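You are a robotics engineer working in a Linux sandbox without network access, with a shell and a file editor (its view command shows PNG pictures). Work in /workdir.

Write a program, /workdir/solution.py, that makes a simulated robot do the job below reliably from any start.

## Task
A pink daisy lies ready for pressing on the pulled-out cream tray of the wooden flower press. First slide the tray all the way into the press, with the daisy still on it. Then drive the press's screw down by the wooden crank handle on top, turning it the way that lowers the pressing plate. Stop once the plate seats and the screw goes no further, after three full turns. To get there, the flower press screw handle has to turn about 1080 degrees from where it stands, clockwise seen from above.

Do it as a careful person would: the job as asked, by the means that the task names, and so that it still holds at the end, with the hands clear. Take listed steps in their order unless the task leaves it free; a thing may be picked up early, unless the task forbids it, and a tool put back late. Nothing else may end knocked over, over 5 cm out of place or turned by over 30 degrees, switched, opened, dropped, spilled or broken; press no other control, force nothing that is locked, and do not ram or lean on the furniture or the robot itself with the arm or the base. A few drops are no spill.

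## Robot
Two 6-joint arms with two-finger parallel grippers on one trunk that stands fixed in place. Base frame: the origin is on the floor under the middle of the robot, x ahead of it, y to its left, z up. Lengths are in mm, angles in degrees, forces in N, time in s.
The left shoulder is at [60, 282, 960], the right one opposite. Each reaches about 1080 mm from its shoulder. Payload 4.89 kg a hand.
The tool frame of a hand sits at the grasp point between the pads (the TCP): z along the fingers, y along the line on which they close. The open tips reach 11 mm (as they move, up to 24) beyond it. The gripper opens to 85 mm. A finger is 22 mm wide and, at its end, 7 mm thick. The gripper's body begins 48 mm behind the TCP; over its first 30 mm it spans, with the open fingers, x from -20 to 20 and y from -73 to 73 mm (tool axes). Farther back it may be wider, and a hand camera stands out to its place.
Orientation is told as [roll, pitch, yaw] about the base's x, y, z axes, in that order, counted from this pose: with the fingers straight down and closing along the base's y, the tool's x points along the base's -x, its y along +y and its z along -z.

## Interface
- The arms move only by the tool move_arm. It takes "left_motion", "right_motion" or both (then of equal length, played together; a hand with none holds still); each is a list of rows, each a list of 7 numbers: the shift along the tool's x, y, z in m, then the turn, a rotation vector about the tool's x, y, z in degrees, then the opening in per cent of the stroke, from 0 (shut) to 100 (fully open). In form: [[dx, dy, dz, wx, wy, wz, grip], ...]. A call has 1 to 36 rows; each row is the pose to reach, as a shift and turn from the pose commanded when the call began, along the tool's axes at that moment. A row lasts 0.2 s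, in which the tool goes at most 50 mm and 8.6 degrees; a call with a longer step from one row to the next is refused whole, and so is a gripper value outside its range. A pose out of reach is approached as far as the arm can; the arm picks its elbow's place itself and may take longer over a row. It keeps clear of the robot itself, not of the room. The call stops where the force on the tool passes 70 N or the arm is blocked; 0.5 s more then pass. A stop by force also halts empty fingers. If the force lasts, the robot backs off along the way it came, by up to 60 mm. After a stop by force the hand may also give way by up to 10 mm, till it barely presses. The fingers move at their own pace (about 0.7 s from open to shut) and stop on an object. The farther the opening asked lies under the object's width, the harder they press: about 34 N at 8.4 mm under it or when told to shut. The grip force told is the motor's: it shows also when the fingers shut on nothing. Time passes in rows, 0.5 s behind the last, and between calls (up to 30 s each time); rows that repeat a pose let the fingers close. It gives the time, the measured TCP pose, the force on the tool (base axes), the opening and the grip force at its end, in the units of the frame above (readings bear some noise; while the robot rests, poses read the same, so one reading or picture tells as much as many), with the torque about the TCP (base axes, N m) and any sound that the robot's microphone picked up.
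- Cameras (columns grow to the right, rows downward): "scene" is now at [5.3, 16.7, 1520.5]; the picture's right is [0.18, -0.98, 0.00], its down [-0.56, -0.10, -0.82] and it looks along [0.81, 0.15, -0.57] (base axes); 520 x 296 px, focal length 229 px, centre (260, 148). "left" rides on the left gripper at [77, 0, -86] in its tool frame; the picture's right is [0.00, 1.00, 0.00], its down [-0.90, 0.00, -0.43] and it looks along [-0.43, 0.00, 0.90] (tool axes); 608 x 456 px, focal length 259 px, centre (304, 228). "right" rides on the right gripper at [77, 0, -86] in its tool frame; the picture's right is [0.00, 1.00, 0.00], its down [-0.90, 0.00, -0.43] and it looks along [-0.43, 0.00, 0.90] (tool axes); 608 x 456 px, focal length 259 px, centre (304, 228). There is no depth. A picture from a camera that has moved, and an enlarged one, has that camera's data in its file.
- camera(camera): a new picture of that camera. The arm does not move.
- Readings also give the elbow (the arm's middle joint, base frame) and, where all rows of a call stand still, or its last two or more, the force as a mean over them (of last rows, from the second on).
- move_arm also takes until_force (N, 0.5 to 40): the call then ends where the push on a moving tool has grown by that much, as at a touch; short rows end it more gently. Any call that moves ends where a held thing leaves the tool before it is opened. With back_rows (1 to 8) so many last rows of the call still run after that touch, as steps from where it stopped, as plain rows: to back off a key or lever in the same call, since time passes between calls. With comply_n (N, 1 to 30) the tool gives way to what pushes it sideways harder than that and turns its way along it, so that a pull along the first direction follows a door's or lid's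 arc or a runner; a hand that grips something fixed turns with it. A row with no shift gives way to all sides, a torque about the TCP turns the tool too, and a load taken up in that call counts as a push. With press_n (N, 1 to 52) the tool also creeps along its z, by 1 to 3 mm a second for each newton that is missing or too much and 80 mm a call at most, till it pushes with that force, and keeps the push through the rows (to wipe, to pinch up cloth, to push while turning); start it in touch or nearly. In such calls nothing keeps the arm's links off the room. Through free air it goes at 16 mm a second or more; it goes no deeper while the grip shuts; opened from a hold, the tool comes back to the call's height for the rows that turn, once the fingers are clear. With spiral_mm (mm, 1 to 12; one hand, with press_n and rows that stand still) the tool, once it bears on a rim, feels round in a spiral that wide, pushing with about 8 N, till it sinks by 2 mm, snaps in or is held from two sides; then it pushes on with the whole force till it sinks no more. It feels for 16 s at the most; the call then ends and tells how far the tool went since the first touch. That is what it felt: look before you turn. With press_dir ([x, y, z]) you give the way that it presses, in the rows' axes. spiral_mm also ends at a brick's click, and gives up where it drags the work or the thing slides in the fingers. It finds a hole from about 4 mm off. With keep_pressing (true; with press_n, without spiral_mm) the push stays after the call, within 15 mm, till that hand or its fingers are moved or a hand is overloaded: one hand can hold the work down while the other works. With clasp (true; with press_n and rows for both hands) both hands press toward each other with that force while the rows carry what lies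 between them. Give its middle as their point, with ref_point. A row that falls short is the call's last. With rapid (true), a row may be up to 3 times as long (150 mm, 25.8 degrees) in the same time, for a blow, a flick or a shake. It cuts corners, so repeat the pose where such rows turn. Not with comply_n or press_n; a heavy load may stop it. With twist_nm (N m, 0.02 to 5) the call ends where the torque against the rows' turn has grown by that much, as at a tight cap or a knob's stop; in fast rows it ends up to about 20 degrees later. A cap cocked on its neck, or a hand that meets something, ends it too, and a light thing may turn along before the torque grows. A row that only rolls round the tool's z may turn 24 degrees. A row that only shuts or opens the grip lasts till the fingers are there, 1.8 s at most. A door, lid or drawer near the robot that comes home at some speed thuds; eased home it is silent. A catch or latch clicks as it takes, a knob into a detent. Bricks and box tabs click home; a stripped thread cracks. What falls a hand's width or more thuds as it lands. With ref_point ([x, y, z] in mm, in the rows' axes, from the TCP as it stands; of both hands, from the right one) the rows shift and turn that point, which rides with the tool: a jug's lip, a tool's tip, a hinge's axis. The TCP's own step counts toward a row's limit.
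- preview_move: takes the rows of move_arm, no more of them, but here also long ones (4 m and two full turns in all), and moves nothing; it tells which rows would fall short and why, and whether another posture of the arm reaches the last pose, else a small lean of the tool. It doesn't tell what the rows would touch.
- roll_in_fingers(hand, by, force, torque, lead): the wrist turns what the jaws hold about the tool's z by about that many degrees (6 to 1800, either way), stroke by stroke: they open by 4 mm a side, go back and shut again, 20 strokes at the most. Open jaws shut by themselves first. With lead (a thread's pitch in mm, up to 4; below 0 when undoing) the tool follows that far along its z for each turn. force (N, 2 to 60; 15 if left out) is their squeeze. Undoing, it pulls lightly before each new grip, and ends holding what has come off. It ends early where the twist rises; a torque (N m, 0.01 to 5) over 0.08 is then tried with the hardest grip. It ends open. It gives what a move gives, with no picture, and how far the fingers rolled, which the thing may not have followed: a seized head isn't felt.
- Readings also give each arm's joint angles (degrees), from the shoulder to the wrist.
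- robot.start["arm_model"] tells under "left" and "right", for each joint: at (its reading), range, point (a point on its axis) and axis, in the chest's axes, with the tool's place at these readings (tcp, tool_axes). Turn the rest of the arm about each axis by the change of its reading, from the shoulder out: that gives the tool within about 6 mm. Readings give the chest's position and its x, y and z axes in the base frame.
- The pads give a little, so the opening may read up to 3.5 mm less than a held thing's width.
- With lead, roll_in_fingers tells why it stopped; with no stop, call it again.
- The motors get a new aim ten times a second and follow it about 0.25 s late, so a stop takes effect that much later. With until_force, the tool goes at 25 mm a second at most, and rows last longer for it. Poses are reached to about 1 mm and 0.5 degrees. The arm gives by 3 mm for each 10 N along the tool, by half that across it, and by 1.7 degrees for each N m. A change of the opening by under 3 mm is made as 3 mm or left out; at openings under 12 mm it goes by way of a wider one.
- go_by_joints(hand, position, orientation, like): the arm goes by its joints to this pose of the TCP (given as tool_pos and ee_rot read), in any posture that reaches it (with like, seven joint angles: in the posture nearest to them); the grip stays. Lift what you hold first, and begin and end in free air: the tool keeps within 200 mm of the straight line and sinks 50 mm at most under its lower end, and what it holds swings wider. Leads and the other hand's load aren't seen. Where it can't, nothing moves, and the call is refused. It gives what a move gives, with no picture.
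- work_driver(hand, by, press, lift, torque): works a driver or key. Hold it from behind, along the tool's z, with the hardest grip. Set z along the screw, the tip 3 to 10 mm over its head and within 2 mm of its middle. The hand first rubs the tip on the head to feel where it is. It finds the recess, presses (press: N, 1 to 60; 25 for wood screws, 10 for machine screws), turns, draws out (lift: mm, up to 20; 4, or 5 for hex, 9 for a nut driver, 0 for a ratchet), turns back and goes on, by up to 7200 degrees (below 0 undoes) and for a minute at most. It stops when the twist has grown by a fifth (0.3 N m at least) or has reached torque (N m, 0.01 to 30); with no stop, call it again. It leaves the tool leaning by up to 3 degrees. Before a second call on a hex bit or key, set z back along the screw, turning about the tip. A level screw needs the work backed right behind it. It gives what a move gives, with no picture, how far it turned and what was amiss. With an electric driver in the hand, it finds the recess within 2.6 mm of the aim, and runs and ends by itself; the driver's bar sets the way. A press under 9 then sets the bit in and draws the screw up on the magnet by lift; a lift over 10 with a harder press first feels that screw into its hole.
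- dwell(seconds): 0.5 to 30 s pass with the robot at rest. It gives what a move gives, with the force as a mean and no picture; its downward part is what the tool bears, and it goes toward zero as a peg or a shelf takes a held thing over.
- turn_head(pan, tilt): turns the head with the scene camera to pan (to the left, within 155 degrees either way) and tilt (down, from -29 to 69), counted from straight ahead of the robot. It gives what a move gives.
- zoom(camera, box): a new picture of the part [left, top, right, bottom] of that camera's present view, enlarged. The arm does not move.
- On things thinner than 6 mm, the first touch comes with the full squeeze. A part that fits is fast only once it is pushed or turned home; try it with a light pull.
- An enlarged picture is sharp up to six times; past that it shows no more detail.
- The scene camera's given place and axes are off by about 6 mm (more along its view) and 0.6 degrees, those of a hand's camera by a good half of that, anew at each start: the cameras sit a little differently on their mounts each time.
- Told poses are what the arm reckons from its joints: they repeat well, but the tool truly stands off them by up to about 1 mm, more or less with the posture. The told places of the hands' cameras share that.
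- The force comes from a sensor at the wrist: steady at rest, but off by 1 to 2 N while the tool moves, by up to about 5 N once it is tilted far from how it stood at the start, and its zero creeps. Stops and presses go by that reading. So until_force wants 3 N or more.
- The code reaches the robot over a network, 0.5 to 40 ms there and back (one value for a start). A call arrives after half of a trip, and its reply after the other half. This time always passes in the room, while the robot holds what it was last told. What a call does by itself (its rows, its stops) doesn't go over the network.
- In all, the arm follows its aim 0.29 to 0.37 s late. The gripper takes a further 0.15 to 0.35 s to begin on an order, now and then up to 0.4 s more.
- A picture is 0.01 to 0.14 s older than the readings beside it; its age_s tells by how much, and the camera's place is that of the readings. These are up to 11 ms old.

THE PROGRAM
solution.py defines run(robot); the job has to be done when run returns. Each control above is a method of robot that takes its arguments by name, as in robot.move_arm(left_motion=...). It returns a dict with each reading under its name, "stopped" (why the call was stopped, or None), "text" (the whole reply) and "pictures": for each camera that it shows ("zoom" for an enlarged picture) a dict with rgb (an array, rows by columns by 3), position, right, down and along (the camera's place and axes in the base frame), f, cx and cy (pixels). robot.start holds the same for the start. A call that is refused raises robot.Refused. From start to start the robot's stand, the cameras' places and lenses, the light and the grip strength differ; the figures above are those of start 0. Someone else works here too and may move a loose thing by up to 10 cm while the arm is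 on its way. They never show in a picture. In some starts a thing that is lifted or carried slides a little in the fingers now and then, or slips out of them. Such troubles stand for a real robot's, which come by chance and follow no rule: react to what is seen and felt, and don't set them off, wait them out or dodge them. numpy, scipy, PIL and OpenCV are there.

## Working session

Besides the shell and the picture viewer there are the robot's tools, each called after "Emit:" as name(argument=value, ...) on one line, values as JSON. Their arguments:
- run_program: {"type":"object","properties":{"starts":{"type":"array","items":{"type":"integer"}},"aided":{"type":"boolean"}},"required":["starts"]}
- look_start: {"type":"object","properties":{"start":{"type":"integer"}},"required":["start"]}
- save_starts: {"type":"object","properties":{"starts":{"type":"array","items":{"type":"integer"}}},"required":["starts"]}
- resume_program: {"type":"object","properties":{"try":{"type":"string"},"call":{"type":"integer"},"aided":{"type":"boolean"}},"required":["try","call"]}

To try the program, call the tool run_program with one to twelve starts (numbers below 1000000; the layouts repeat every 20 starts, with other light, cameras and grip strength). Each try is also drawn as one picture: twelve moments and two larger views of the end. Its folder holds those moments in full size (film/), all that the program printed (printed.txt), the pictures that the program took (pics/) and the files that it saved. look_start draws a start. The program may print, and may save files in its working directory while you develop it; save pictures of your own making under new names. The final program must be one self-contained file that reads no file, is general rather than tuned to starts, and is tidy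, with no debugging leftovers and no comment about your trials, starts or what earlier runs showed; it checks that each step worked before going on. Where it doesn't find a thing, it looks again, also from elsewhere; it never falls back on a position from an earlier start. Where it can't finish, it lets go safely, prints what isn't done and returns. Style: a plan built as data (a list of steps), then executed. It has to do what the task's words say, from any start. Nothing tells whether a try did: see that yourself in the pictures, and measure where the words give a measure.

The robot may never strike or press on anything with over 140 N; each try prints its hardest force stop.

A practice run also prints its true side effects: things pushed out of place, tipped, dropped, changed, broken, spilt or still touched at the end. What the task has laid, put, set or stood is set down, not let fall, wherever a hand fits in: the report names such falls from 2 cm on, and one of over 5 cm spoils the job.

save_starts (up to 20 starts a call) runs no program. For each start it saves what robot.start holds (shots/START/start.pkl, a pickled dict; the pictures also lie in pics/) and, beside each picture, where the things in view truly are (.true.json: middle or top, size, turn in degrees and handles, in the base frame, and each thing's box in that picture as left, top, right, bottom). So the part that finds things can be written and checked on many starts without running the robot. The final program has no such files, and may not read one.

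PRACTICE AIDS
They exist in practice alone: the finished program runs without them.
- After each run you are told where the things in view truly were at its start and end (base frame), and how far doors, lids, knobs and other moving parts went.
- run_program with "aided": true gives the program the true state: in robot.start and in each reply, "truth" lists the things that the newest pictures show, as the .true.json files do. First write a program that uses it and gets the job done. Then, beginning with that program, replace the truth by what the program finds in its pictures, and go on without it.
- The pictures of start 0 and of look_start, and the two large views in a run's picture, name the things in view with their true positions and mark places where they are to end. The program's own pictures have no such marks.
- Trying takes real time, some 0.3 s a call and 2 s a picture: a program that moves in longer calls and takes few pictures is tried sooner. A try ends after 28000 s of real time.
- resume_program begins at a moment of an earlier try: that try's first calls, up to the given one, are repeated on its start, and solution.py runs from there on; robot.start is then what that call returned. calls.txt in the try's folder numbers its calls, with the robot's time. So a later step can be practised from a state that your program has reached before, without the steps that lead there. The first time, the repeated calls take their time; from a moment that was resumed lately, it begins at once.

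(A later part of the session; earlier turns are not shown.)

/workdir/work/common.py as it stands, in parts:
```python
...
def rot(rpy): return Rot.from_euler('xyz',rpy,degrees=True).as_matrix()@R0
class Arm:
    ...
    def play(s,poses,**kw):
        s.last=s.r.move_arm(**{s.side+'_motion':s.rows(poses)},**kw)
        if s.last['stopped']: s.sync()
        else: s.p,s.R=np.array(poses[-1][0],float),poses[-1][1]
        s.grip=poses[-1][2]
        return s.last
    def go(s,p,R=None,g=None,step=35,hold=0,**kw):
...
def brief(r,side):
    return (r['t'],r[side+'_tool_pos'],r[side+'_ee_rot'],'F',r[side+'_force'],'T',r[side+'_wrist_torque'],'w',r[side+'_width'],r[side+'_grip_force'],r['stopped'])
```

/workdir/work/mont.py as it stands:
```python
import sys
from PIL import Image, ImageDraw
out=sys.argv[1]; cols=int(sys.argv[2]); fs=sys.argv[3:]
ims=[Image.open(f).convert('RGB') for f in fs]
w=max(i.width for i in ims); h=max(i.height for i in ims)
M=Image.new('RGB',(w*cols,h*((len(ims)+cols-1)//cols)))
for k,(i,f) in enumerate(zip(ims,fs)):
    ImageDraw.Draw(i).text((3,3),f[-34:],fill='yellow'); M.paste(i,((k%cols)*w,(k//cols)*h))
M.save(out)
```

View /workdir/work/m.png

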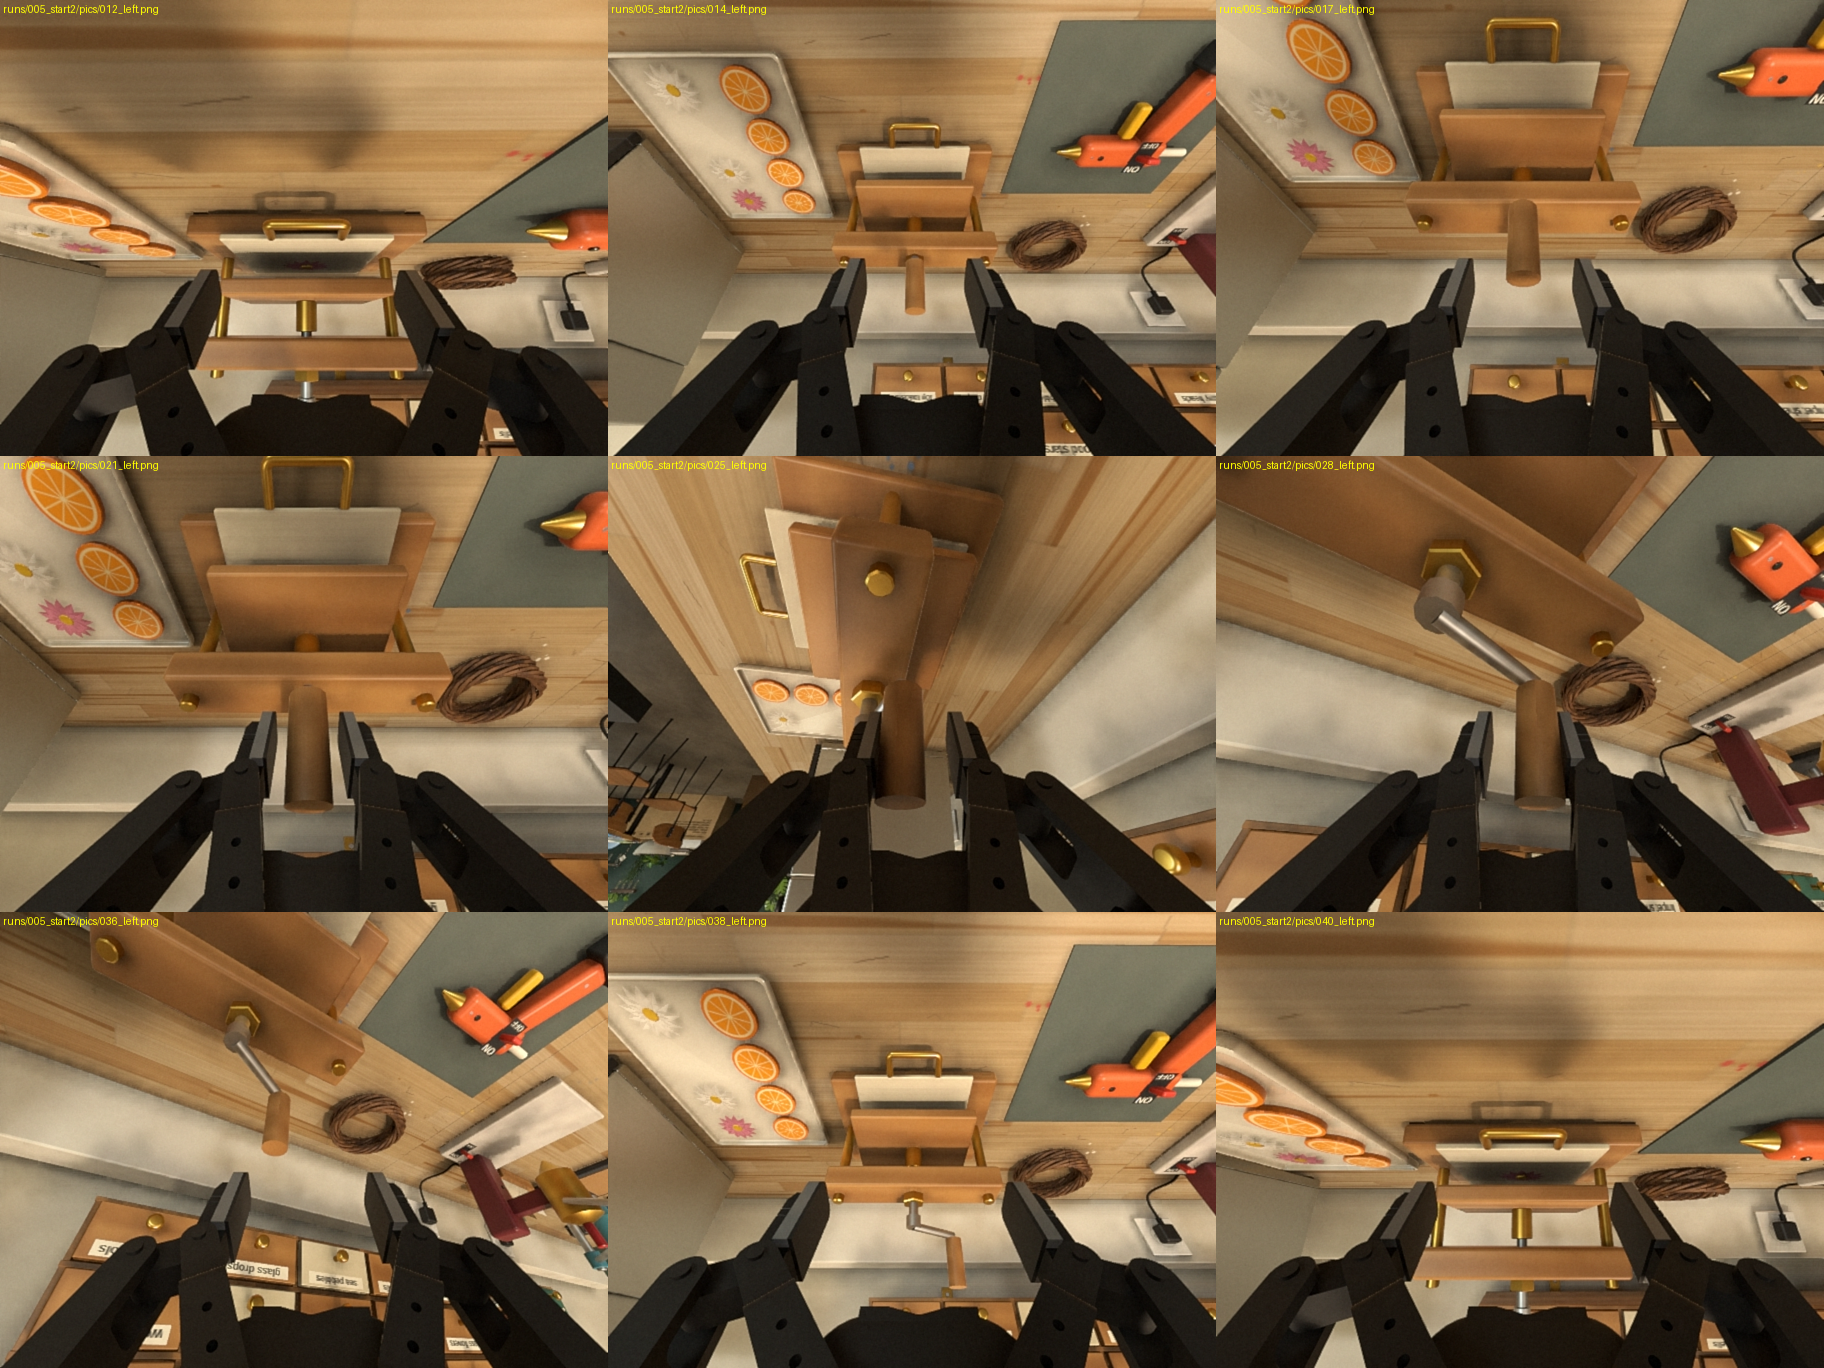

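```bash
cd /workdir; cat work/common.py > solution.py; cat >> solution.py <<'EOF'
def truth(r):
    return {t['name']:t for t in r.get('truth',[])}
def show(robot,tag,cam='scene'):
    r=robot.camera(camera=cam); T=truth(r)
    print('     ',tag,{n[13:]:(t['centre'],t.get('now'),t.get('yaw')) for n,t in T.items() if n in('flower press screw handle','flower press')})
    return T
def run(robot):
    T=truth(robot.start)
    pv=np.array(T['flower press screw handle']['pivot']); print(pv)
    robot.turn_head(pan=0,tilt=38)
    L=Arm(robot,'left'); R=Arm(robot,'right')
    r=L.go([L.p[0],330,1320]); r=R.go([350,-330,1320])
    robot.camera(camera='scene'); robot.zoom(camera='scene',box=[156,89,364,207])
    r=L.go([pv[0]-200,pv[1],1200],rot([0,-15,0]),hold=1); robot.camera(camera='left')
    r=L.go([pv[0]-305,pv[1],1000],rot([0,-25,0]),hold=1); robot.camera(camera='left')
    r=L.go([pv[0]-305,pv[1],938],step=25,hold=2,g=0); print(brief(r,'left'))
    r=L.go([pv[0]-165,pv[1],938],step=8,hold=2,until_force=5); print(brief(r,'left'))
    r=L.go([pv[0]-135,pv[1],938],step=1,until_force=4); print(brief(r,'left'))
    r=L.go(L.p+[-30,0,0],step=10); print(brief(r,'left'))
    r=L.go(L.p+[-10,0,50],rot([0,-45,0]),g=100,hold=2); robot.camera(camera='left')
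    r=L.go([pv[0]-130,pv[1],1190],rot([0,-20,0]),hold=1); robot.camera(camera='left')
    T=show(robot,'pushed')
    pv=np.array(T['flower press screw handle']['pivot']); print(pv)
    c=lambda a: pv+[-60*np.cos(np.radians(a)),60*np.sin(np.radians(a)),48]
    psi0=-25
    r=L.go(c(0)+[-20,0,43],rot([0,-25,0])); robot.camera(camera='left')
    r=L.go(c(0),step=8,hold=2,until_force=5,g=60); print(brief(r,'left'))
    G=38
    r=L.go(c(0),g=G,hold=2); print(brief(r,'left')); robot.camera(camera='left')
    a=0; e=25; stops=0
    while a<1105:
        n=min(90+e,1105-a); 
        if a<1060<a+n: n=1060-a
        if a<1060:
            ds=[d for d in (2,4,6,8,10,12,14,16,19,23) if d<n-1]
            ds+=list(np.linspace(ds[-1],n,int(np.ceil((n-ds[-1])/6.3))+1)[1:]) if ds else [n]
        else: ds=np.linspace(0,n,37)[1:]
        r=L.play([(c(a+d),rot([0,-25,psi0+np.clip(e-d,-55,55)]),G) for d in ds],until_force=5)
        q=np.array(r['left_tool_pos'])-pv; m=np.degrees(np.arctan2(q[1],-q[0]))
        if r['stopped']: n=(m-a+90)%360-90
        a+=n; e-=n
        print(round(a,1),round(m,1),brief(r,'left')); show(robot,a)
        if r['stopped']:
            stops+=1
            if stops>5: break
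            continue
        if e<=-89:
            robot.camera(camera='left')
            r=L.go(L.p,rot([0,-25,psi0+55])); e+=180; print('  sw',brief(r,'left'))
    robot.camera(camera='left')
    r=L.go(c(a-5),g=70,hold=2)
    r=L.go([pv[0]-130,pv[1],1190],rot([0,-20,0]),g=100,hold=1); robot.camera(camera='left'); show(robot,'end')
    r=L.go([pv[0]-210,pv[1],1150],rot([0,-25,0]),g=100)
    r=L.go([pv[0]-190,pv[1],990],rot([0,-45,0]),g=100);robot.camera(camera='left')
    r=L.go([pv[0]-250,pv[1]+200,1200],rot([0,0,0]),g=100)
EOF
```

```text
(no output)
```

Emit:
run_program(starts=[1,8], aided=true)

```text
start 1: the program ran to its end; ended at 133 s after 70 calls; force stops 0; side effects: none; picture: runs/006_start1/film.png
truly, at the start (base frame, mm): flower press blotter tray middle [594.0, 70.0, 929.0], slid to 130.0 (shut 0.0, open 130.0); flower press screw handle middle [701.0, 70.0, 1102.0], turned to 0.0 degrees (shut 0.0, open 1080.0); orange slice middle [579.0, -135.0, 907.0], turned 180.0 degrees; white daisy middle [579.0, -225.0, 906.0], turned -164.0 degrees; orange slice middle [642.0, -135.0, 907.0], turned 180.0 degrees; pink daisy middle [614.0, 70.0, 934.0], turned 180.0 degrees
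truly, at the end (base frame, mm): flower press blotter tray middle [724.0, 70.0, 929.0], slid to -0.0 (shut 0.0, open 130.0); flower press screw handle middle [701.0, 69.0, 1102.0], turned to 1079.0 degrees (shut 0.0, open 1080.0); dehydrator heat dial middle [631.0, -365.0, 1178.0], turned to 0.0 degrees (shut 0.0, open 120.0); glue gun trigger middle [614.0, 351.0, 919.0], slid to -0.0 (shut 0.0, open 12.0); glue gun power switch middle [654.0, 380.0, 946.0], turned to -22.0 degrees (shut -22.0, open 22.0); glue gun middle [603.0, 361.0, 919.0], turned -90.0 degrees; silicone mat middle [634.0, 350.0, 901.0], turned -90.0 degrees; wax melter lever middle [690.0, 598.0, 1105.0], turned to -0.0 degrees (shut 0.0, open 35.0); dehydrator power switch middle [633.0, -575.0, 1176.0], turned to -22.0 degrees (shut -22.0, open 22.0); flower press middle [744.0, 70.0, 977.0], turned -90.0 degrees; flower press platen middle [744.0, 70.0, 943.0], slid to 23.5 (shut 0.0, open 24.0); pink daisy middle [745.0, 70.0, 934.0], turned 180.0 degrees; dehydrator door middle [634.0, -473.0, 1024.0], turned to 0.0 degrees (shut 0.0, open 105.0)
truly, parts that move: flower press blotter tray slides from 0 (shut) to 130 (open) mm: 130 at the start, -0 to 130 on the way, -0 at the end; flower press screw handle turns from 0 (shut) to 1080 (open) degrees: 0 at the start, 0 to 1079 on the way, 1079 at the end; dehydrator door turns from 0 (shut) to 105 (open) degrees: 0 at the start, 0 to 0 on the way, 0 at the end; dehydrator heat dial turns from 0 (shut) to 120 (open) degrees: 0 at the start, 0 to 0 on the way, 0 at the end; dehydrator power switch turns from -22 (shut) to 22 (open) degrees: -22 at the start, -22 to -22 on the way, -22 at the end; flower press platen slides from 0 (shut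) to 24 (open) mm: 0 at the start, 0 to 23.5 on the way, 23.5 at the end; glue gun trigger slides from 0 (shut) to 12 (open) mm: -0 at the start, -0 to -0 on the way, -0 at the end; glue gun power switch turns from -22 (shut) to 22 (open) degrees: -22 at the start, -22 to -22 on the way, -22 at the end
, -0.15, 0.08], 'w', 32.3, 0.6, "stopped in row 22 (left hand): the force on the tool changed by as much as was asked; the commanded pose now lies on the row's line, as far along as the tool got")
      1084.0108359047056 {'screw handle': ([701.0, 68.0, 1102.0], 1078.0, None), '': ([744.0, 70.0, 977.0], None, -90.0)}
1084.2 4.2 (118.2, [684.3, 74.4, 1119.1], [-0.3, -25.3, -7.0], 'F', [-0.8, -2.5, -0.2], 'T', [0.06, -0.11, 0.1], 'w', 32.3, 0.9, "stopped in row 7 (left hand): the force on the tool changed by as much as was asked; the commanded pose now lies on the row's line, as far along as the tool got")
      1084.2151833064092 {'screw handle': ([701.0, 68.0, 1102.0], 1078.2, None), '': ([744.0, 70.0, 977.0], None, -90.0)}
1084.7 4.7 (119.9, [684.0, 74.9, 1118.9], [-0.1, -24.7, -7.2], 'F', [-1.3, -2.4, -0.9], 'T', [-0.02, -0.2, 0.06], 'w', 32.3, 0.9, "stopped in row 6 (left hand): the force on the tool changed by as much as was asked; the commanded pose now lies on the row's line, as far along as the tool got")
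      1084.668794301277 {'screw handle': ([701.0, 69.0, 1102.0], 1078.7, None), '': ([744.0, 70.0, 977.0], None, -90.0)}
1084.8 4.8 (121.7, [684.0, 75.0, 1118.8], [-0.1, -25.0, -7.1], 'F', [-1.4, -1.8, -0.9], 'T', [-0.01, -0.19, 0.06], 'w', 32.3, 0.5, "stopped in row 6 (left hand): the force on the tool changed by as much as was asked; the commanded pose now lies on the row's line, as far along as the tool got")
      1084.7636416907262 {'screw handle': ([701.0, 69.0, 1102.0], 1078.9, None), '': ([744.0, 70.0, 977.0], None, -90.0)}
1084.5 4.5 (123.4, [684.6, 74.7, 1119.0], [0.1, -25.0, -7.7], 'F', [-0.7, -2.6, -0.9], 'T', [0.02, -0.1, 0.09], 'w', 32.3, 1.3, "stopped in row 6 (left hand): the force on the tool changed by as much as was asked; the commanded pose now lies on the row's line, as far along as the tool got")
      1084.5240788518586 {'screw handle': ([701.0, 69.0, 1102.0], 1079.0, None), '': ([744.0, 70.0, 977.0], None, -90.0)}
1084.6 4.6 (125.0, [684.3, 74.8, 1119.0], [0.0, -25.1, -7.0], 'F', [-0.9, -2.8, -0.3], 'T', [0.07, -0.1, 0.1], 'w', 32.3, 0.7, "stopped in row 5 (left hand): the force on the tool changed by as much as was asked; the commanded pose now lies on the row's line, as far along as the tool got")
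      1084.5968075297094 {'screw handle': ([701.0, 69.0, 1102.0], 1079.0, None), '': ([744.0, 70.0, 977.0], None, -90.0)}
      end {'screw handle': ([701.0, 69.0, 1102.0], 1079.0, None), '': ([744.0, 70.0, 977.0], None, -90.0)}

start 8: the program ran to its end; ended at 135 s after 70 calls; force stops 0; side effects: none; picture: runs/006_start8/film.png
truly, at the start (base frame, mm): flower press blotter tray middle [544.0, 20.0, 929.0], slid to 130.0 (shut 0.0, open 130.0); flower press screw handle middle [651.0, 20.0, 1102.0], turned to 0.0 degrees (shut 0.0, open 1080.0); dehydrator heat dial middle [581.0, -415.0, 1178.0], turned to 0.0 degrees (shut 0.0, open 120.0); orange slice middle [529.0, -185.0, 907.0], turned 180.0 degrees; white daisy middle [529.0, -275.0, 906.0], turned -164.0 degrees; orange slice middle [592.0, -185.0, 907.0], turned 180.0 degrees; white dish middle [624.0, -230.0, 906.0], turned -90.0 degrees; orange slice middle [655.0, -185.0, 907.0], turned 180.0 degrees; white daisy middle [655.0, -275.0, 906.0], turned 98.0 degrees; dehydrator door middle [584.0, -523.0, 1024.0], turned to 0.0 degrees (shut 0.0, open 105.0); orange slice middle [718.0, -185.0, 907.0], turned 180.0 degrees; pink daisy middle [718.0, -275.0, 906.0], turned 82.0 degrees; dehydrator top tray middle [728.0, -510.0, 1083.0], slid to 0.0 (shut 0.0, open 170.0); pink daisy middle [564.0, 20.0, 934.0], turned 180.0 degrees; dehydrator middle [734.0, -510.0, 1060.0], turned -90.0 degrees; flower press platen middle [694.0, 20.0, 967.0], slid to 0.0 (shut 0.0, open 24.0)
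truly, at the end (base frame, mm): flower press blotter tray middle [674.0, 20.0, 929.0], slid to -0.0 (shut 0.0, open 130.0); flower press screw handle middle [651.0, 19.0, 1102.0], turned to 1078.5 degrees (shut 0.0, open 1080.0); dehydrator heat dial middle [581.0, -415.0, 1178.0], turned to 0.0 degrees (shut 0.0, open 120.0); glue gun trigger middle [564.0, 301.0, 919.0], slid to -0.0 (shut 0.0, open 12.0); glue gun power switch middle [604.0, 330.0, 946.0], turned to -22.0 degrees (shut -22.0, open 22.0); glue gun middle [553.0, 311.0, 919.0], turned -90.0 degrees; silicone mat middle [584.0, 300.0, 901.0], turned -90.0 degrees; wax melter lever middle [640.0, 548.0, 1105.0], turned to -0.0 degrees (shut 0.0, open 35.0); dehydrator power switch middle [583.0, -625.0, 1176.0], turned to -22.0 degrees (shut -22.0, open 22.0); flower press middle [694.0, 20.0, 977.0], turned -90.0 degrees; flower press platen middle [694.0, 20.0, 943.0], slid to 23.5 (shut 0.0, open 24.0); pink daisy middle [695.0, 20.0, 934.0], turned 180.0 degrees; dehydrator door middle [584.0, -523.0, 1024.0], turned to 0.0 degrees (shut 0.0, open 105.0)
truly, parts that move: flower press blotter tray slides from 0 (shut) to 130 (open) mm: 130 at the start, -0 to 130 on the way, -0 at the end; flower press screw handle turns from 0 (shut) to 1080 (open) degrees: 0 at the start, 0 to 1078.5 on the way, 1078.5 at the end; dehydrator heat dial turns from 0 (shut) to 120 (open) degrees: 0 at the start, 0 to 0 on the way, 0 at the end; dehydrator door turns from 0 (shut) to 105 (open) degrees: 0 at the start, 0 to 0 on the way, 0 at the end; dehydrator top tray slides from 0 (shut) to 170 (open) mm: 0 at the start, 0 to 0 on the way, 0 at the end; flower press platen slides from 0 (shut) to 24 (open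) mm: 0 at the start, 0 to 23.5 on the way, 23.5 at the end; wax melter lever turns from 0 (shut) to 35 (open) degrees: -0 at the start, -0 to -0 on the way, -0 at the end; glue gun power switch turns from -22 (shut) to 22 (open) degrees: -22 at the start, -22 to -22 on the way, -22 at the end
.03, 0.07, 0.0], 'w', 32.0, 0.5, "stopped in row 21 (left hand): the force on the tool changed by as much as was asked; the commanded pose now lies on the row's line, as far along as the tool got")
      1083.0579694816415 {'screw handle': ([651.0, 18.0, 1102.0], 1077.5, None), '': ([694.0, 20.0, 977.0], None, -90.0)}
1083.0 3.0 (120.8, [633.5, 23.2, 1119.4], [0.2, -25.2, -5.5], 'F', [0.5, -1.3, -0.4], 'T', [-0.05, 0.06, -0.03], 'w', 32.3, 0.9, "stopped in row 5 (left hand): the force on the tool changed by as much as was asked; the commanded pose now lies on the row's line, as far along as the tool got")
      1083.0276992188235 {'screw handle': ([651.0, 18.0, 1102.0], 1077.6, None), '': ([694.0, 20.0, 977.0], None, -90.0)}
1083.4 3.4 (122.5, [634.2, 23.6, 1118.6], [-0.1, -24.7, -6.0], 'F', [0.6, -0.1, 0.2], 'T', [0.04, 0.12, -0.03], 'w', 32.0, 0.1, "stopped in row 6 (left hand): the force on the tool changed by as much as was asked; the commanded pose now lies on the row's line, as far along as the tool got")
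      1083.4450864632402 {'screw handle': ([651.0, 18.0, 1102.0], 1078.3, None), '': ([694.0, 20.0, 977.0], None, -90.0)}
1083.6 3.6 (123.9, [633.9, 23.8, 1118.5], [0.0, -25.2, -5.8], 'F', [0.0, -1.8, -0.2], 'T', [-0.01, 0.02, -0.01], 'w', 32.3, 0.6, "stopped in row 5 (left hand): the force on the tool changed by as much as was asked; the commanded pose now lies on the row's line, as far along as the tool got")
      1083.617878852551 {'screw handle': ([651.0, 18.0, 1102.0], 1078.3, None), '': ([694.0, 20.0, 977.0], None, -90.0)}
1083.5 3.5 (125.5, [634.2, 23.7, 1118.9], [0.1, -24.9, -6.2], 'F', [0.0, -1.4, -0.7], 'T', [-0.07, 0.06, -0.04], 'w', 32.3, 1.0, "stopped in row 5 (left hand): the force on the tool changed by as much as was asked; the commanded pose now lies on the row's line, as far along as the tool got")
      1083.540543158718 {'screw handle': ([651.0, 18.0, 1102.0], 1078.3, None), '': ([694.0, 20.0, 977.0], None, -90.0)}
1083.9 3.9 (127.1, [634.2, 24.1, 1119.1], [-0.3, -24.9, -5.9], 'F', [0.2, -1.2, -0.2], 'T', [-0.11, 0.11, -0.07], 'w', 32.3, 0.6, "stopped in row 5 (left hand): the force on the tool changed by as much as was asked; the commanded pose now lies on the row's line, as far along as the tool got")
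      1083.9221679533825 {'screw handle': ([651.0, 19.0, 1102.0], 1078.5, None), '': ([694.0, 20.0, 977.0], None, -90.0)}
      end {'screw handle': ([651.0, 19.0, 1102.0], 1078.5, None), '': ([694.0, 20.0, 977.0], None, -90.0)}
```

```bash
cd /workdir; for D in $(ls -d runs/* | tail -2); do cut -c1-175 $D/printed.txt; done
```

```text
[ 744.   70. 1071.]
(11.6, [439.4, 70.2, 938.4], [0.1, -25.0, 0.0], 'F', [-1.2, -0.7, -0.2], 'T', [0.09, -0.16, 0.07], 'w', 0.0, 25.8, None)
(18.2, [579.0, 70.1, 938.4], [0.1, -25.0, 0.0], 'F', [-2.0, -0.6, -0.8], 'T', [0.05, -0.17, 0.05], 'w', 0.0, 25.9, None)
(22.3, [594.1, 70.2, 937.7], [0.1, -25.0, 0.0], 'F', [-2.0, -0.5, -1.1], 'T', [0.03, -0.15, 0.05], 'w', 0.0, 25.7, "stopped in row 18 (left hand): the force on the tool change
(23.5, [564.2, 70.3, 937.5], [0.1, -25.1, 0.0], 'F', [-1.0, -0.3, -0.6], 'T', [0.04, -0.15, 0.05], 'w', 0.0, 26.0, None)
      pushed {'screw handle': ([701.0, 70.0, 1102.0], 0.0, None), '': ([744.0, 70.0, 977.0], None, -90.0)}
[ 744.   70. 1071.]
(31.3, [684.0, 70.7, 1119.3], [-0.2, -24.9, 0.1], 'F', [-1.4, 0.3, -0.6], 'T', [-0.07, -0.21, 0.03], 'w', 51.2, 0.1, None)
(32.9, [684.0, 70.7, 1119.3], [-0.2, -24.9, 0.1], 'F', [-1.4, 0.3, -0.7], 'T', [-0.05, -0.22, 0.03], 'w', 32.3, 0.2, None)
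115 115.1 (39.4, [769.4, 124.3, 1119.1], [-0.2, -25.0, -79.7], 'F', [-0.5, 0.5, 1.3], 'T', [0.03, 0.02, 0.05], 'w', 32.3, 0.6, None)
      115 {'screw handle': ([757.0, 111.0, 1102.0], 108.1, None), '': ([744.0, 70.0, 977.0], None, -90.0)}
  sw (43.2, [769.5, 124.5, 1119.2], [0.2, -25.1, 30.0], 'F', [-1.0, -0.8, -1.0], 'T', [0.13, -0.16, 0.03], 'w', 32.3, 0.0, None)
295 -64.5 (52.3, [718.5, 16.5, 1118.9], [0.1, -25.1, -79.9], 'F', [0.7, -0.2, 0.1], 'T', [0.02, 0.08, 0.01], 'w', 32.3, 0.1, None)
      295 {'screw handle': ([731.0, 29.0, 1102.0], 287.6, None), '': ([744.0, 70.0, 977.0], None, -90.0)}
  sw (56.2, [718.9, 16.0, 1118.9], [0.0, -25.1, 30.1], 'F', [-1.5, -0.6, -0.8], 'T', [0.09, -0.23, -0.02], 'w', 32.3, 0.1, None)
475 114.6 (65.3, [769.0, 124.7, 1119.1], [-0.2, -25.0, -80.1], 'F', [0.2, 0.4, 0.1], 'T', [-0.06, 0.04, 0.02], 'w', 32.3, 0.1, None)
      475 {'screw handle': ([757.0, 111.0, 1102.0], 467.8, None), '': ([744.0, 70.0, 977.0], None, -90.0)}
  sw (69.1, [769.5, 124.9, 1119.6], [0.0, -25.1, 30.1], 'F', [-1.2, -0.9, -0.7], 'T', [0.13, -0.18, 0.03], 'w', 32.3, 0.1, None)
655 -65.0 (78.2, [719.1, 16.6, 1119.6], [0.2, -25.0, -79.8], 'F', [1.6, -0.4, 0.5], 'T', [0.01, 0.07, -0.01], 'w', 32.3, 0.8, None)
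      655 {'screw handle': ([731.0, 28.0, 1102.0], 647.0, None), '': ([744.0, 70.0, 977.0], None, -90.0)}
  sw (82.0, [718.7, 16.2, 1119.6], [-0.4, -25.0, 30.0], 'F', [-0.8, -2.2, -0.7], 'T', [0.12, -0.24, 0.01], 'w', 32.3, 0.2, None)
835 114.9 (91.2, [769.4, 124.6, 1119.0], [0.0, -25.3, -80.1], 'F', [0.3, 0.4, -0.1], 'T', [-0.07, 0.05, 0.02], 'w', 32.3, 0.0, None)
      835 {'screw handle': ([758.0, 111.0, 1102.0], 828.2, None), '': ([744.0, 70.0, 977.0], None, -90.0)}
  sw (95.0, [769.5, 125.1, 1119.5], [-0.1, -25.0, 30.0], 'F', [-1.6, -0.9, -0.6], 'T', [0.13, -0.24, 0.02], 'w', 32.3, 0.1, None)
1015 -65.1 (104.1, [719.0, 16.1, 1119.0], [-0.1, -24.9, -79.7], 'F', [1.1, -0.1, 0.0], 'T', [0.05, 0.04, 0.02], 'w', 32.3, 0.5, None)
      1015 {'screw handle': ([731.0, 28.0, 1102.0], 1007.3, None), '': ([744.0, 70.0, 977.0], None, -90.0)}
  sw (107.9, [718.2, 16.2, 1119.5], [0.1, -25.2, 30.0], 'F', [-0.8, -2.2, -1.1], 'T', [0.11, -0.24, 0.0], 'w', 32.3, 1.1, None)
1060 -19.7 (111.4, [687.4, 49.7, 1119.1], [-0.1, -25.1, 20.1], 'F', [-0.7, -1.8, -0.7], 'T', [0.08, -0.14, 0.04], 'w', 32.3, 0.5, None)
      1060 {'screw handle': ([705.0, 51.0, 1102.0], 1054.5, None), '': ([744.0, 70.0, 977.0], None, -90.0)}
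1084.0 4.0 (116.3, [684.1, 74.2, 1119.1], [-0.4, -25.2, -4.2], 'F', [-1.2, -1.3, -0.7], 'T', [0.07, -0.15, 0.08], 'w', 32.3, 0.6, "stopped in row 22 (left hand): the force on 
      1084.0108359047056 {'screw handle': ([701.0, 68.0, 1102.0], 1078.0, None), '': ([744.0, 70.0, 977.0], None, -90.0)}
1084.2 4.2 (118.2, [684.3, 74.4, 1119.1], [-0.3, -25.3, -7.0], 'F', [-0.8, -2.5, -0.2], 'T', [0.06, -0.11, 0.1], 'w', 32.3, 0.9, "stopped in row 7 (left hand): the force on th
      1084.2151833064092 {'screw handle': ([701.0, 68.0, 1102.0], 1078.2, None), '': ([744.0, 70.0, 977.0], None, -90.0)}
1084.7 4.7 (119.9, [684.0, 74.9, 1118.9], [-0.1, -24.7, -7.2], 'F', [-1.3, -2.4, -0.9], 'T', [-0.02, -0.2, 0.06], 'w', 32.3, 0.9, "stopped in row 6 (left hand): the force on t
      1084.668794301277 {'screw handle': ([701.0, 69.0, 1102.0], 1078.7, None), '': ([744.0, 70.0, 977.0], None, -90.0)}
1084.8 4.8 (121.7, [684.0, 75.0, 1118.8], [-0.1, -25.0, -7.1], 'F', [-1.4, -1.8, -0.9], 'T', [-0.01, -0.19, 0.06], 'w', 32.3, 0.5, "stopped in row 6 (left hand): the force on 
      1084.7636416907262 {'screw handle': ([701.0, 69.0, 1102.0], 1078.9, None), '': ([744.0, 70.0, 977.0], None, -90.0)}
1084.5 4.5 (123.4, [684.6, 74.7, 1119.0], [0.1, -25.0, -7.7], 'F', [-0.7, -2.6, -0.9], 'T', [0.02, -0.1, 0.09], 'w', 32.3, 1.3, "stopped in row 6 (left hand): the force on the
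      1084.5240788518586 {'screw handle': ([701.0, 69.0, 1102.0], 1079.0, None), '': ([744.0, 70.0, 977.0], None, -90.0)}
1084.6 4.6 (125.0, [684.3, 74.8, 1119.0], [0.0, -25.1, -7.0], 'F', [-0.9, -2.8, -0.3], 'T', [0.07, -0.1, 0.1], 'w', 32.3, 0.7, "stopped in row 5 (left hand): the force on the 
      1084.5968075297094 {'screw handle': ([701.0, 69.0, 1102.0], 1079.0, None), '': ([744.0, 70.0, 977.0], None, -90.0)}
      end {'screw handle': ([701.0, 69.0, 1102.0], 1079.0, None), '': ([744.0, 70.0, 977.0], None, -90.0)}
[ 694.   20. 1071.]
(12.9, [388.9, 20.4, 938.1], [0.2, -25.0, 0.1], 'F', [0.2, 0.1, 0.4], 'T', [0.02, 0.04, -0.02], 'w', 0.0, 26.1, None)
(19.6, [529.1, 20.7, 938.2], [0.2, -24.9, 0.1], 'F', [-1.0, -0.2, -0.3], 'T', [0.05, -0.03, -0.01], 'w', 0.0, 26.6, None)
(23.7, [543.8, 20.7, 937.6], [0.2, -24.9, 0.1], 'F', [-0.9, -0.6, 0.0], 'T', [0.07, -0.01, 0.01], 'w', 0.0, 23.1, "stopped in row 18 (left hand): the force on the tool changed
(25.0, [513.4, 20.7, 938.0], [0.2, -25.0, 0.1], 'F', [0.3, 0.1, -0.7], 'T', [0.03, 0.0, -0.01], 'w', 0.0, 26.5, None)
      pushed {'screw handle': ([651.0, 20.0, 1102.0], 0.0, None), '': ([694.0, 20.0, 977.0], None, -90.0)}
[ 694.   20. 1071.]
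(33.1, [633.8, 20.0, 1119.6], [0.0, -24.9, -0.1], 'F', [-0.3, 0.2, -0.3], 'T', [0.0, -0.04, -0.03], 'w', 50.9, 0.0, None)
(34.8, [633.8, 20.0, 1119.6], [0.0, -24.9, -0.1], 'F', [0.0, 0.0, 0.5], 'T', [0.02, 0.04, -0.01], 'w', 32.0, 0.0, None)
115 114.8 (41.4, [719.1, 74.3, 1119.2], [0.0, -24.9, -79.9], 'F', [-1.1, 0.6, -0.7], 'T', [-0.09, 0.03, -0.03], 'w', 32.0, 0.1, None)
      115 {'screw handle': ([707.0, 61.0, 1102.0], 108.0, None), '': ([694.0, 20.0, 977.0], None, -90.0)}
  sw (45.3, [718.9, 73.8, 1119.7], [-0.2, -25.0, 30.0], 'F', [-0.2, -0.5, -0.3], 'T', [0.1, -0.03, 0.01], 'w', 32.0, 0.1, None)
295 -65.0 (54.5, [668.6, -34.5, 1119.5], [0.4, -25.1, -80.1], 'F', [1.3, -0.5, -0.6], 'T', [0.02, 0.09, -0.04], 'w', 32.0, 0.1, None)
      295 {'screw handle': ([681.0, -21.0, 1102.0], 288.0, None), '': ([694.0, 20.0, 977.0], None, -90.0)}
  sw (58.5, [668.3, -34.5, 1120.0], [-0.2, -25.1, 30.0], 'F', [0.5, -0.5, -0.6], 'T', [0.11, 0.04, 0.03], 'w', 32.0, 0.2, None)
475 114.3 (67.6, [718.6, 74.5, 1119.7], [-0.2, -25.1, -79.9], 'F', [-0.5, 0.6, -0.6], 'T', [-0.09, 0.09, -0.04], 'w', 32.0, 0.1, None)
      475 {'screw handle': ([707.0, 61.0, 1102.0], 467.6, None), '': ([694.0, 20.0, 977.0], None, -90.0)}
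  sw (71.5, [719.0, 74.3, 1120.1], [-0.4, -25.0, 30.1], 'F', [-0.2, -0.9, -0.3], 'T', [0.13, -0.03, 0.02], 'w', 32.0, 0.1, None)
655 -64.7 (80.8, [668.3, -34.4, 1119.9], [0.4, -25.1, -80.2], 'F', [1.5, -0.3, 0.0], 'T', [0.07, 0.06, -0.04], 'w', 32.0, 0.4, None)
      655 {'screw handle': ([681.0, -21.0, 1102.0], 647.9, None), '': ([694.0, 20.0, 977.0], None, -90.0)}
  sw (84.7, [668.2, -34.1, 1119.5], [-0.1, -25.1, 29.9], 'F', [0.3, -1.6, 0.6], 'T', [0.1, 0.06, 0.03], 'w', 32.0, 0.8, None)
835 114.5 (93.9, [718.8, 74.3, 1119.8], [-0.1, -25.1, -79.8], 'F', [0.1, 0.2, -1.0], 'T', [-0.09, 0.06, -0.05], 'w', 32.0, 0.2, None)
      835 {'screw handle': ([707.0, 61.0, 1102.0], 827.6, None), '': ([694.0, 20.0, 977.0], None, -90.0)}
  sw (97.8, [719.0, 74.0, 1119.9], [-0.3, -25.0, 30.0], 'F', [0.0, -0.4, 0.1], 'T', [0.08, 0.02, 0.02], 'w', 32.0, 0.0, None)
1015 -64.3 (107.0, [668.0, -34.1, 1119.7], [0.2, -25.1, -80.0], 'F', [1.5, 0.1, -0.8], 'T', [-0.07, 0.11, -0.08], 'w', 32.0, 0.8, None)
      1015 {'screw handle': ([680.0, -21.0, 1102.0], 1008.4, None), '': ([694.0, 20.0, 977.0], None, -90.0)}
  sw (110.9, [668.1, -34.1, 1120.2], [-0.2, -25.0, 29.8], 'F', [0.1, -1.4, 0.9], 'T', [-0.02, 0.06, -0.01], 'w', 32.0, 0.7, None)
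1060 -19.6 (114.5, [637.4, -0.1, 1119.8], [-0.3, -25.1, 19.8], 'F', [0.2, -0.8, -0.4], 'T', [0.08, -0.04, 0.01], 'w', 32.0, 0.1, None)
      1060 {'screw handle': ([655.0, 2.0, 1102.0], 1055.1, None), '': ([694.0, 20.0, 977.0], None, -90.0)}
1083.1 3.1 (119.3, [634.1, 23.2, 1119.6], [-0.5, -25.1, -4.5], 'F', [-0.2, -1.5, 0.1], 'T', [0.03, 0.07, 0.0], 'w', 32.0, 0.5, "stopped in row 21 (left hand): the force on the
      1083.0579694816415 {'screw handle': ([651.0, 18.0, 1102.0], 1077.5, None), '': ([694.0, 20.0, 977.0], None, -90.0)}
1083.0 3.0 (120.8, [633.5, 23.2, 1119.4], [0.2, -25.2, -5.5], 'F', [0.5, -1.3, -0.4], 'T', [-0.05, 0.06, -0.03], 'w', 32.3, 0.9, "stopped in row 5 (left hand): the force on th
      1083.0276992188235 {'screw handle': ([651.0, 18.0, 1102.0], 1077.6, None), '': ([694.0, 20.0, 977.0], None, -90.0)}
1083.4 3.4 (122.5, [634.2, 23.6, 1118.6], [-0.1, -24.7, -6.0], 'F', [0.6, -0.1, 0.2], 'T', [0.04, 0.12, -0.03], 'w', 32.0, 0.1, "stopped in row 6 (left hand): the force on the
      1083.4450864632402 {'screw handle': ([651.0, 18.0, 1102.0], 1078.3, None), '': ([694.0, 20.0, 977.0], None, -90.0)}
1083.6 3.6 (123.9, [633.9, 23.8, 1118.5], [0.0, -25.2, -5.8], 'F', [0.0, -1.8, -0.2], 'T', [-0.01, 0.02, -0.01], 'w', 32.3, 0.6, "stopped in row 5 (left hand): the force on th
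      1083.617878852551 {'screw handle': ([651.0, 18.0, 1102.0], 1078.3, None), '': ([694.0, 20.0, 977.0], None, -90.0)}
1083.5 3.5 (125.5, [634.2, 23.7, 1118.9], [0.1, -24.9, -6.2], 'F', [0.0, -1.4, -0.7], 'T', [-0.07, 0.06, -0.04], 'w', 32.3, 1.0, "stopped in row 5 (left hand): the force on th
      1083.540543158718 {'screw handle': ([651.0, 18.0, 1102.0], 1078.3, None), '': ([694.0, 20.0, 977.0], None, -90.0)}
1083.9 3.9 (127.1, [634.2, 24.1, 1119.1], [-0.3, -24.9, -5.9], 'F', [0.2, -1.2, -0.2], 'T', [-0.11, 0.11, -0.07], 'w', 32.3, 0.6, "stopped in row 5 (left hand): the force on t
      1083.9221679533825 {'screw handle': ([651.0, 19.0, 1102.0], 1078.5, None), '': ([694.0, 20.0, 977.0], None, -90.0)}
      end {'screw handle': ([651.0, 19.0, 1102.0], 1078.5, None), '': ([694.0, 20.0, 977.0], None, -90.0)}
```

```bash
cd /workdir; ls runs/006_start8/pics/*.png | xargs -n1 basename | tr '\n' ' '; P=runs/006_start8/pics; Q=runs/006_start1/pics; python3 work/mont.py work/m.png 3 $(ls $P/*zoom.png) $(ls $P/*left.png | sed -n '2,3p;5p') $(ls $P/*left.png | tail -2) $(ls $Q/*zoom.png)  $(ls $Q/*left.png | sed -n '2p;4p')
```

```text
000_left.png 000_right.png 000_scene.png 005_scene.png 006_zoom.png 008_left.png 011_left.png 019_left.png 021_left.png 022_scene.png 024_left.png 028_left.png 031_scene.png 032_left.png 036_scene.png 037_left.png 041_scene.png 042_left.png 046_scene.png 047_left.png 051_scene.png 052_left.png 056_scene.png 057_left.png 061_scene.png 063_scene.png 065_scene.png 067_scene.png 069_scene.png 071_scene.png 073_scene.png 074_left.png 077_left.png 078_scene.png 081_left.png 
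```

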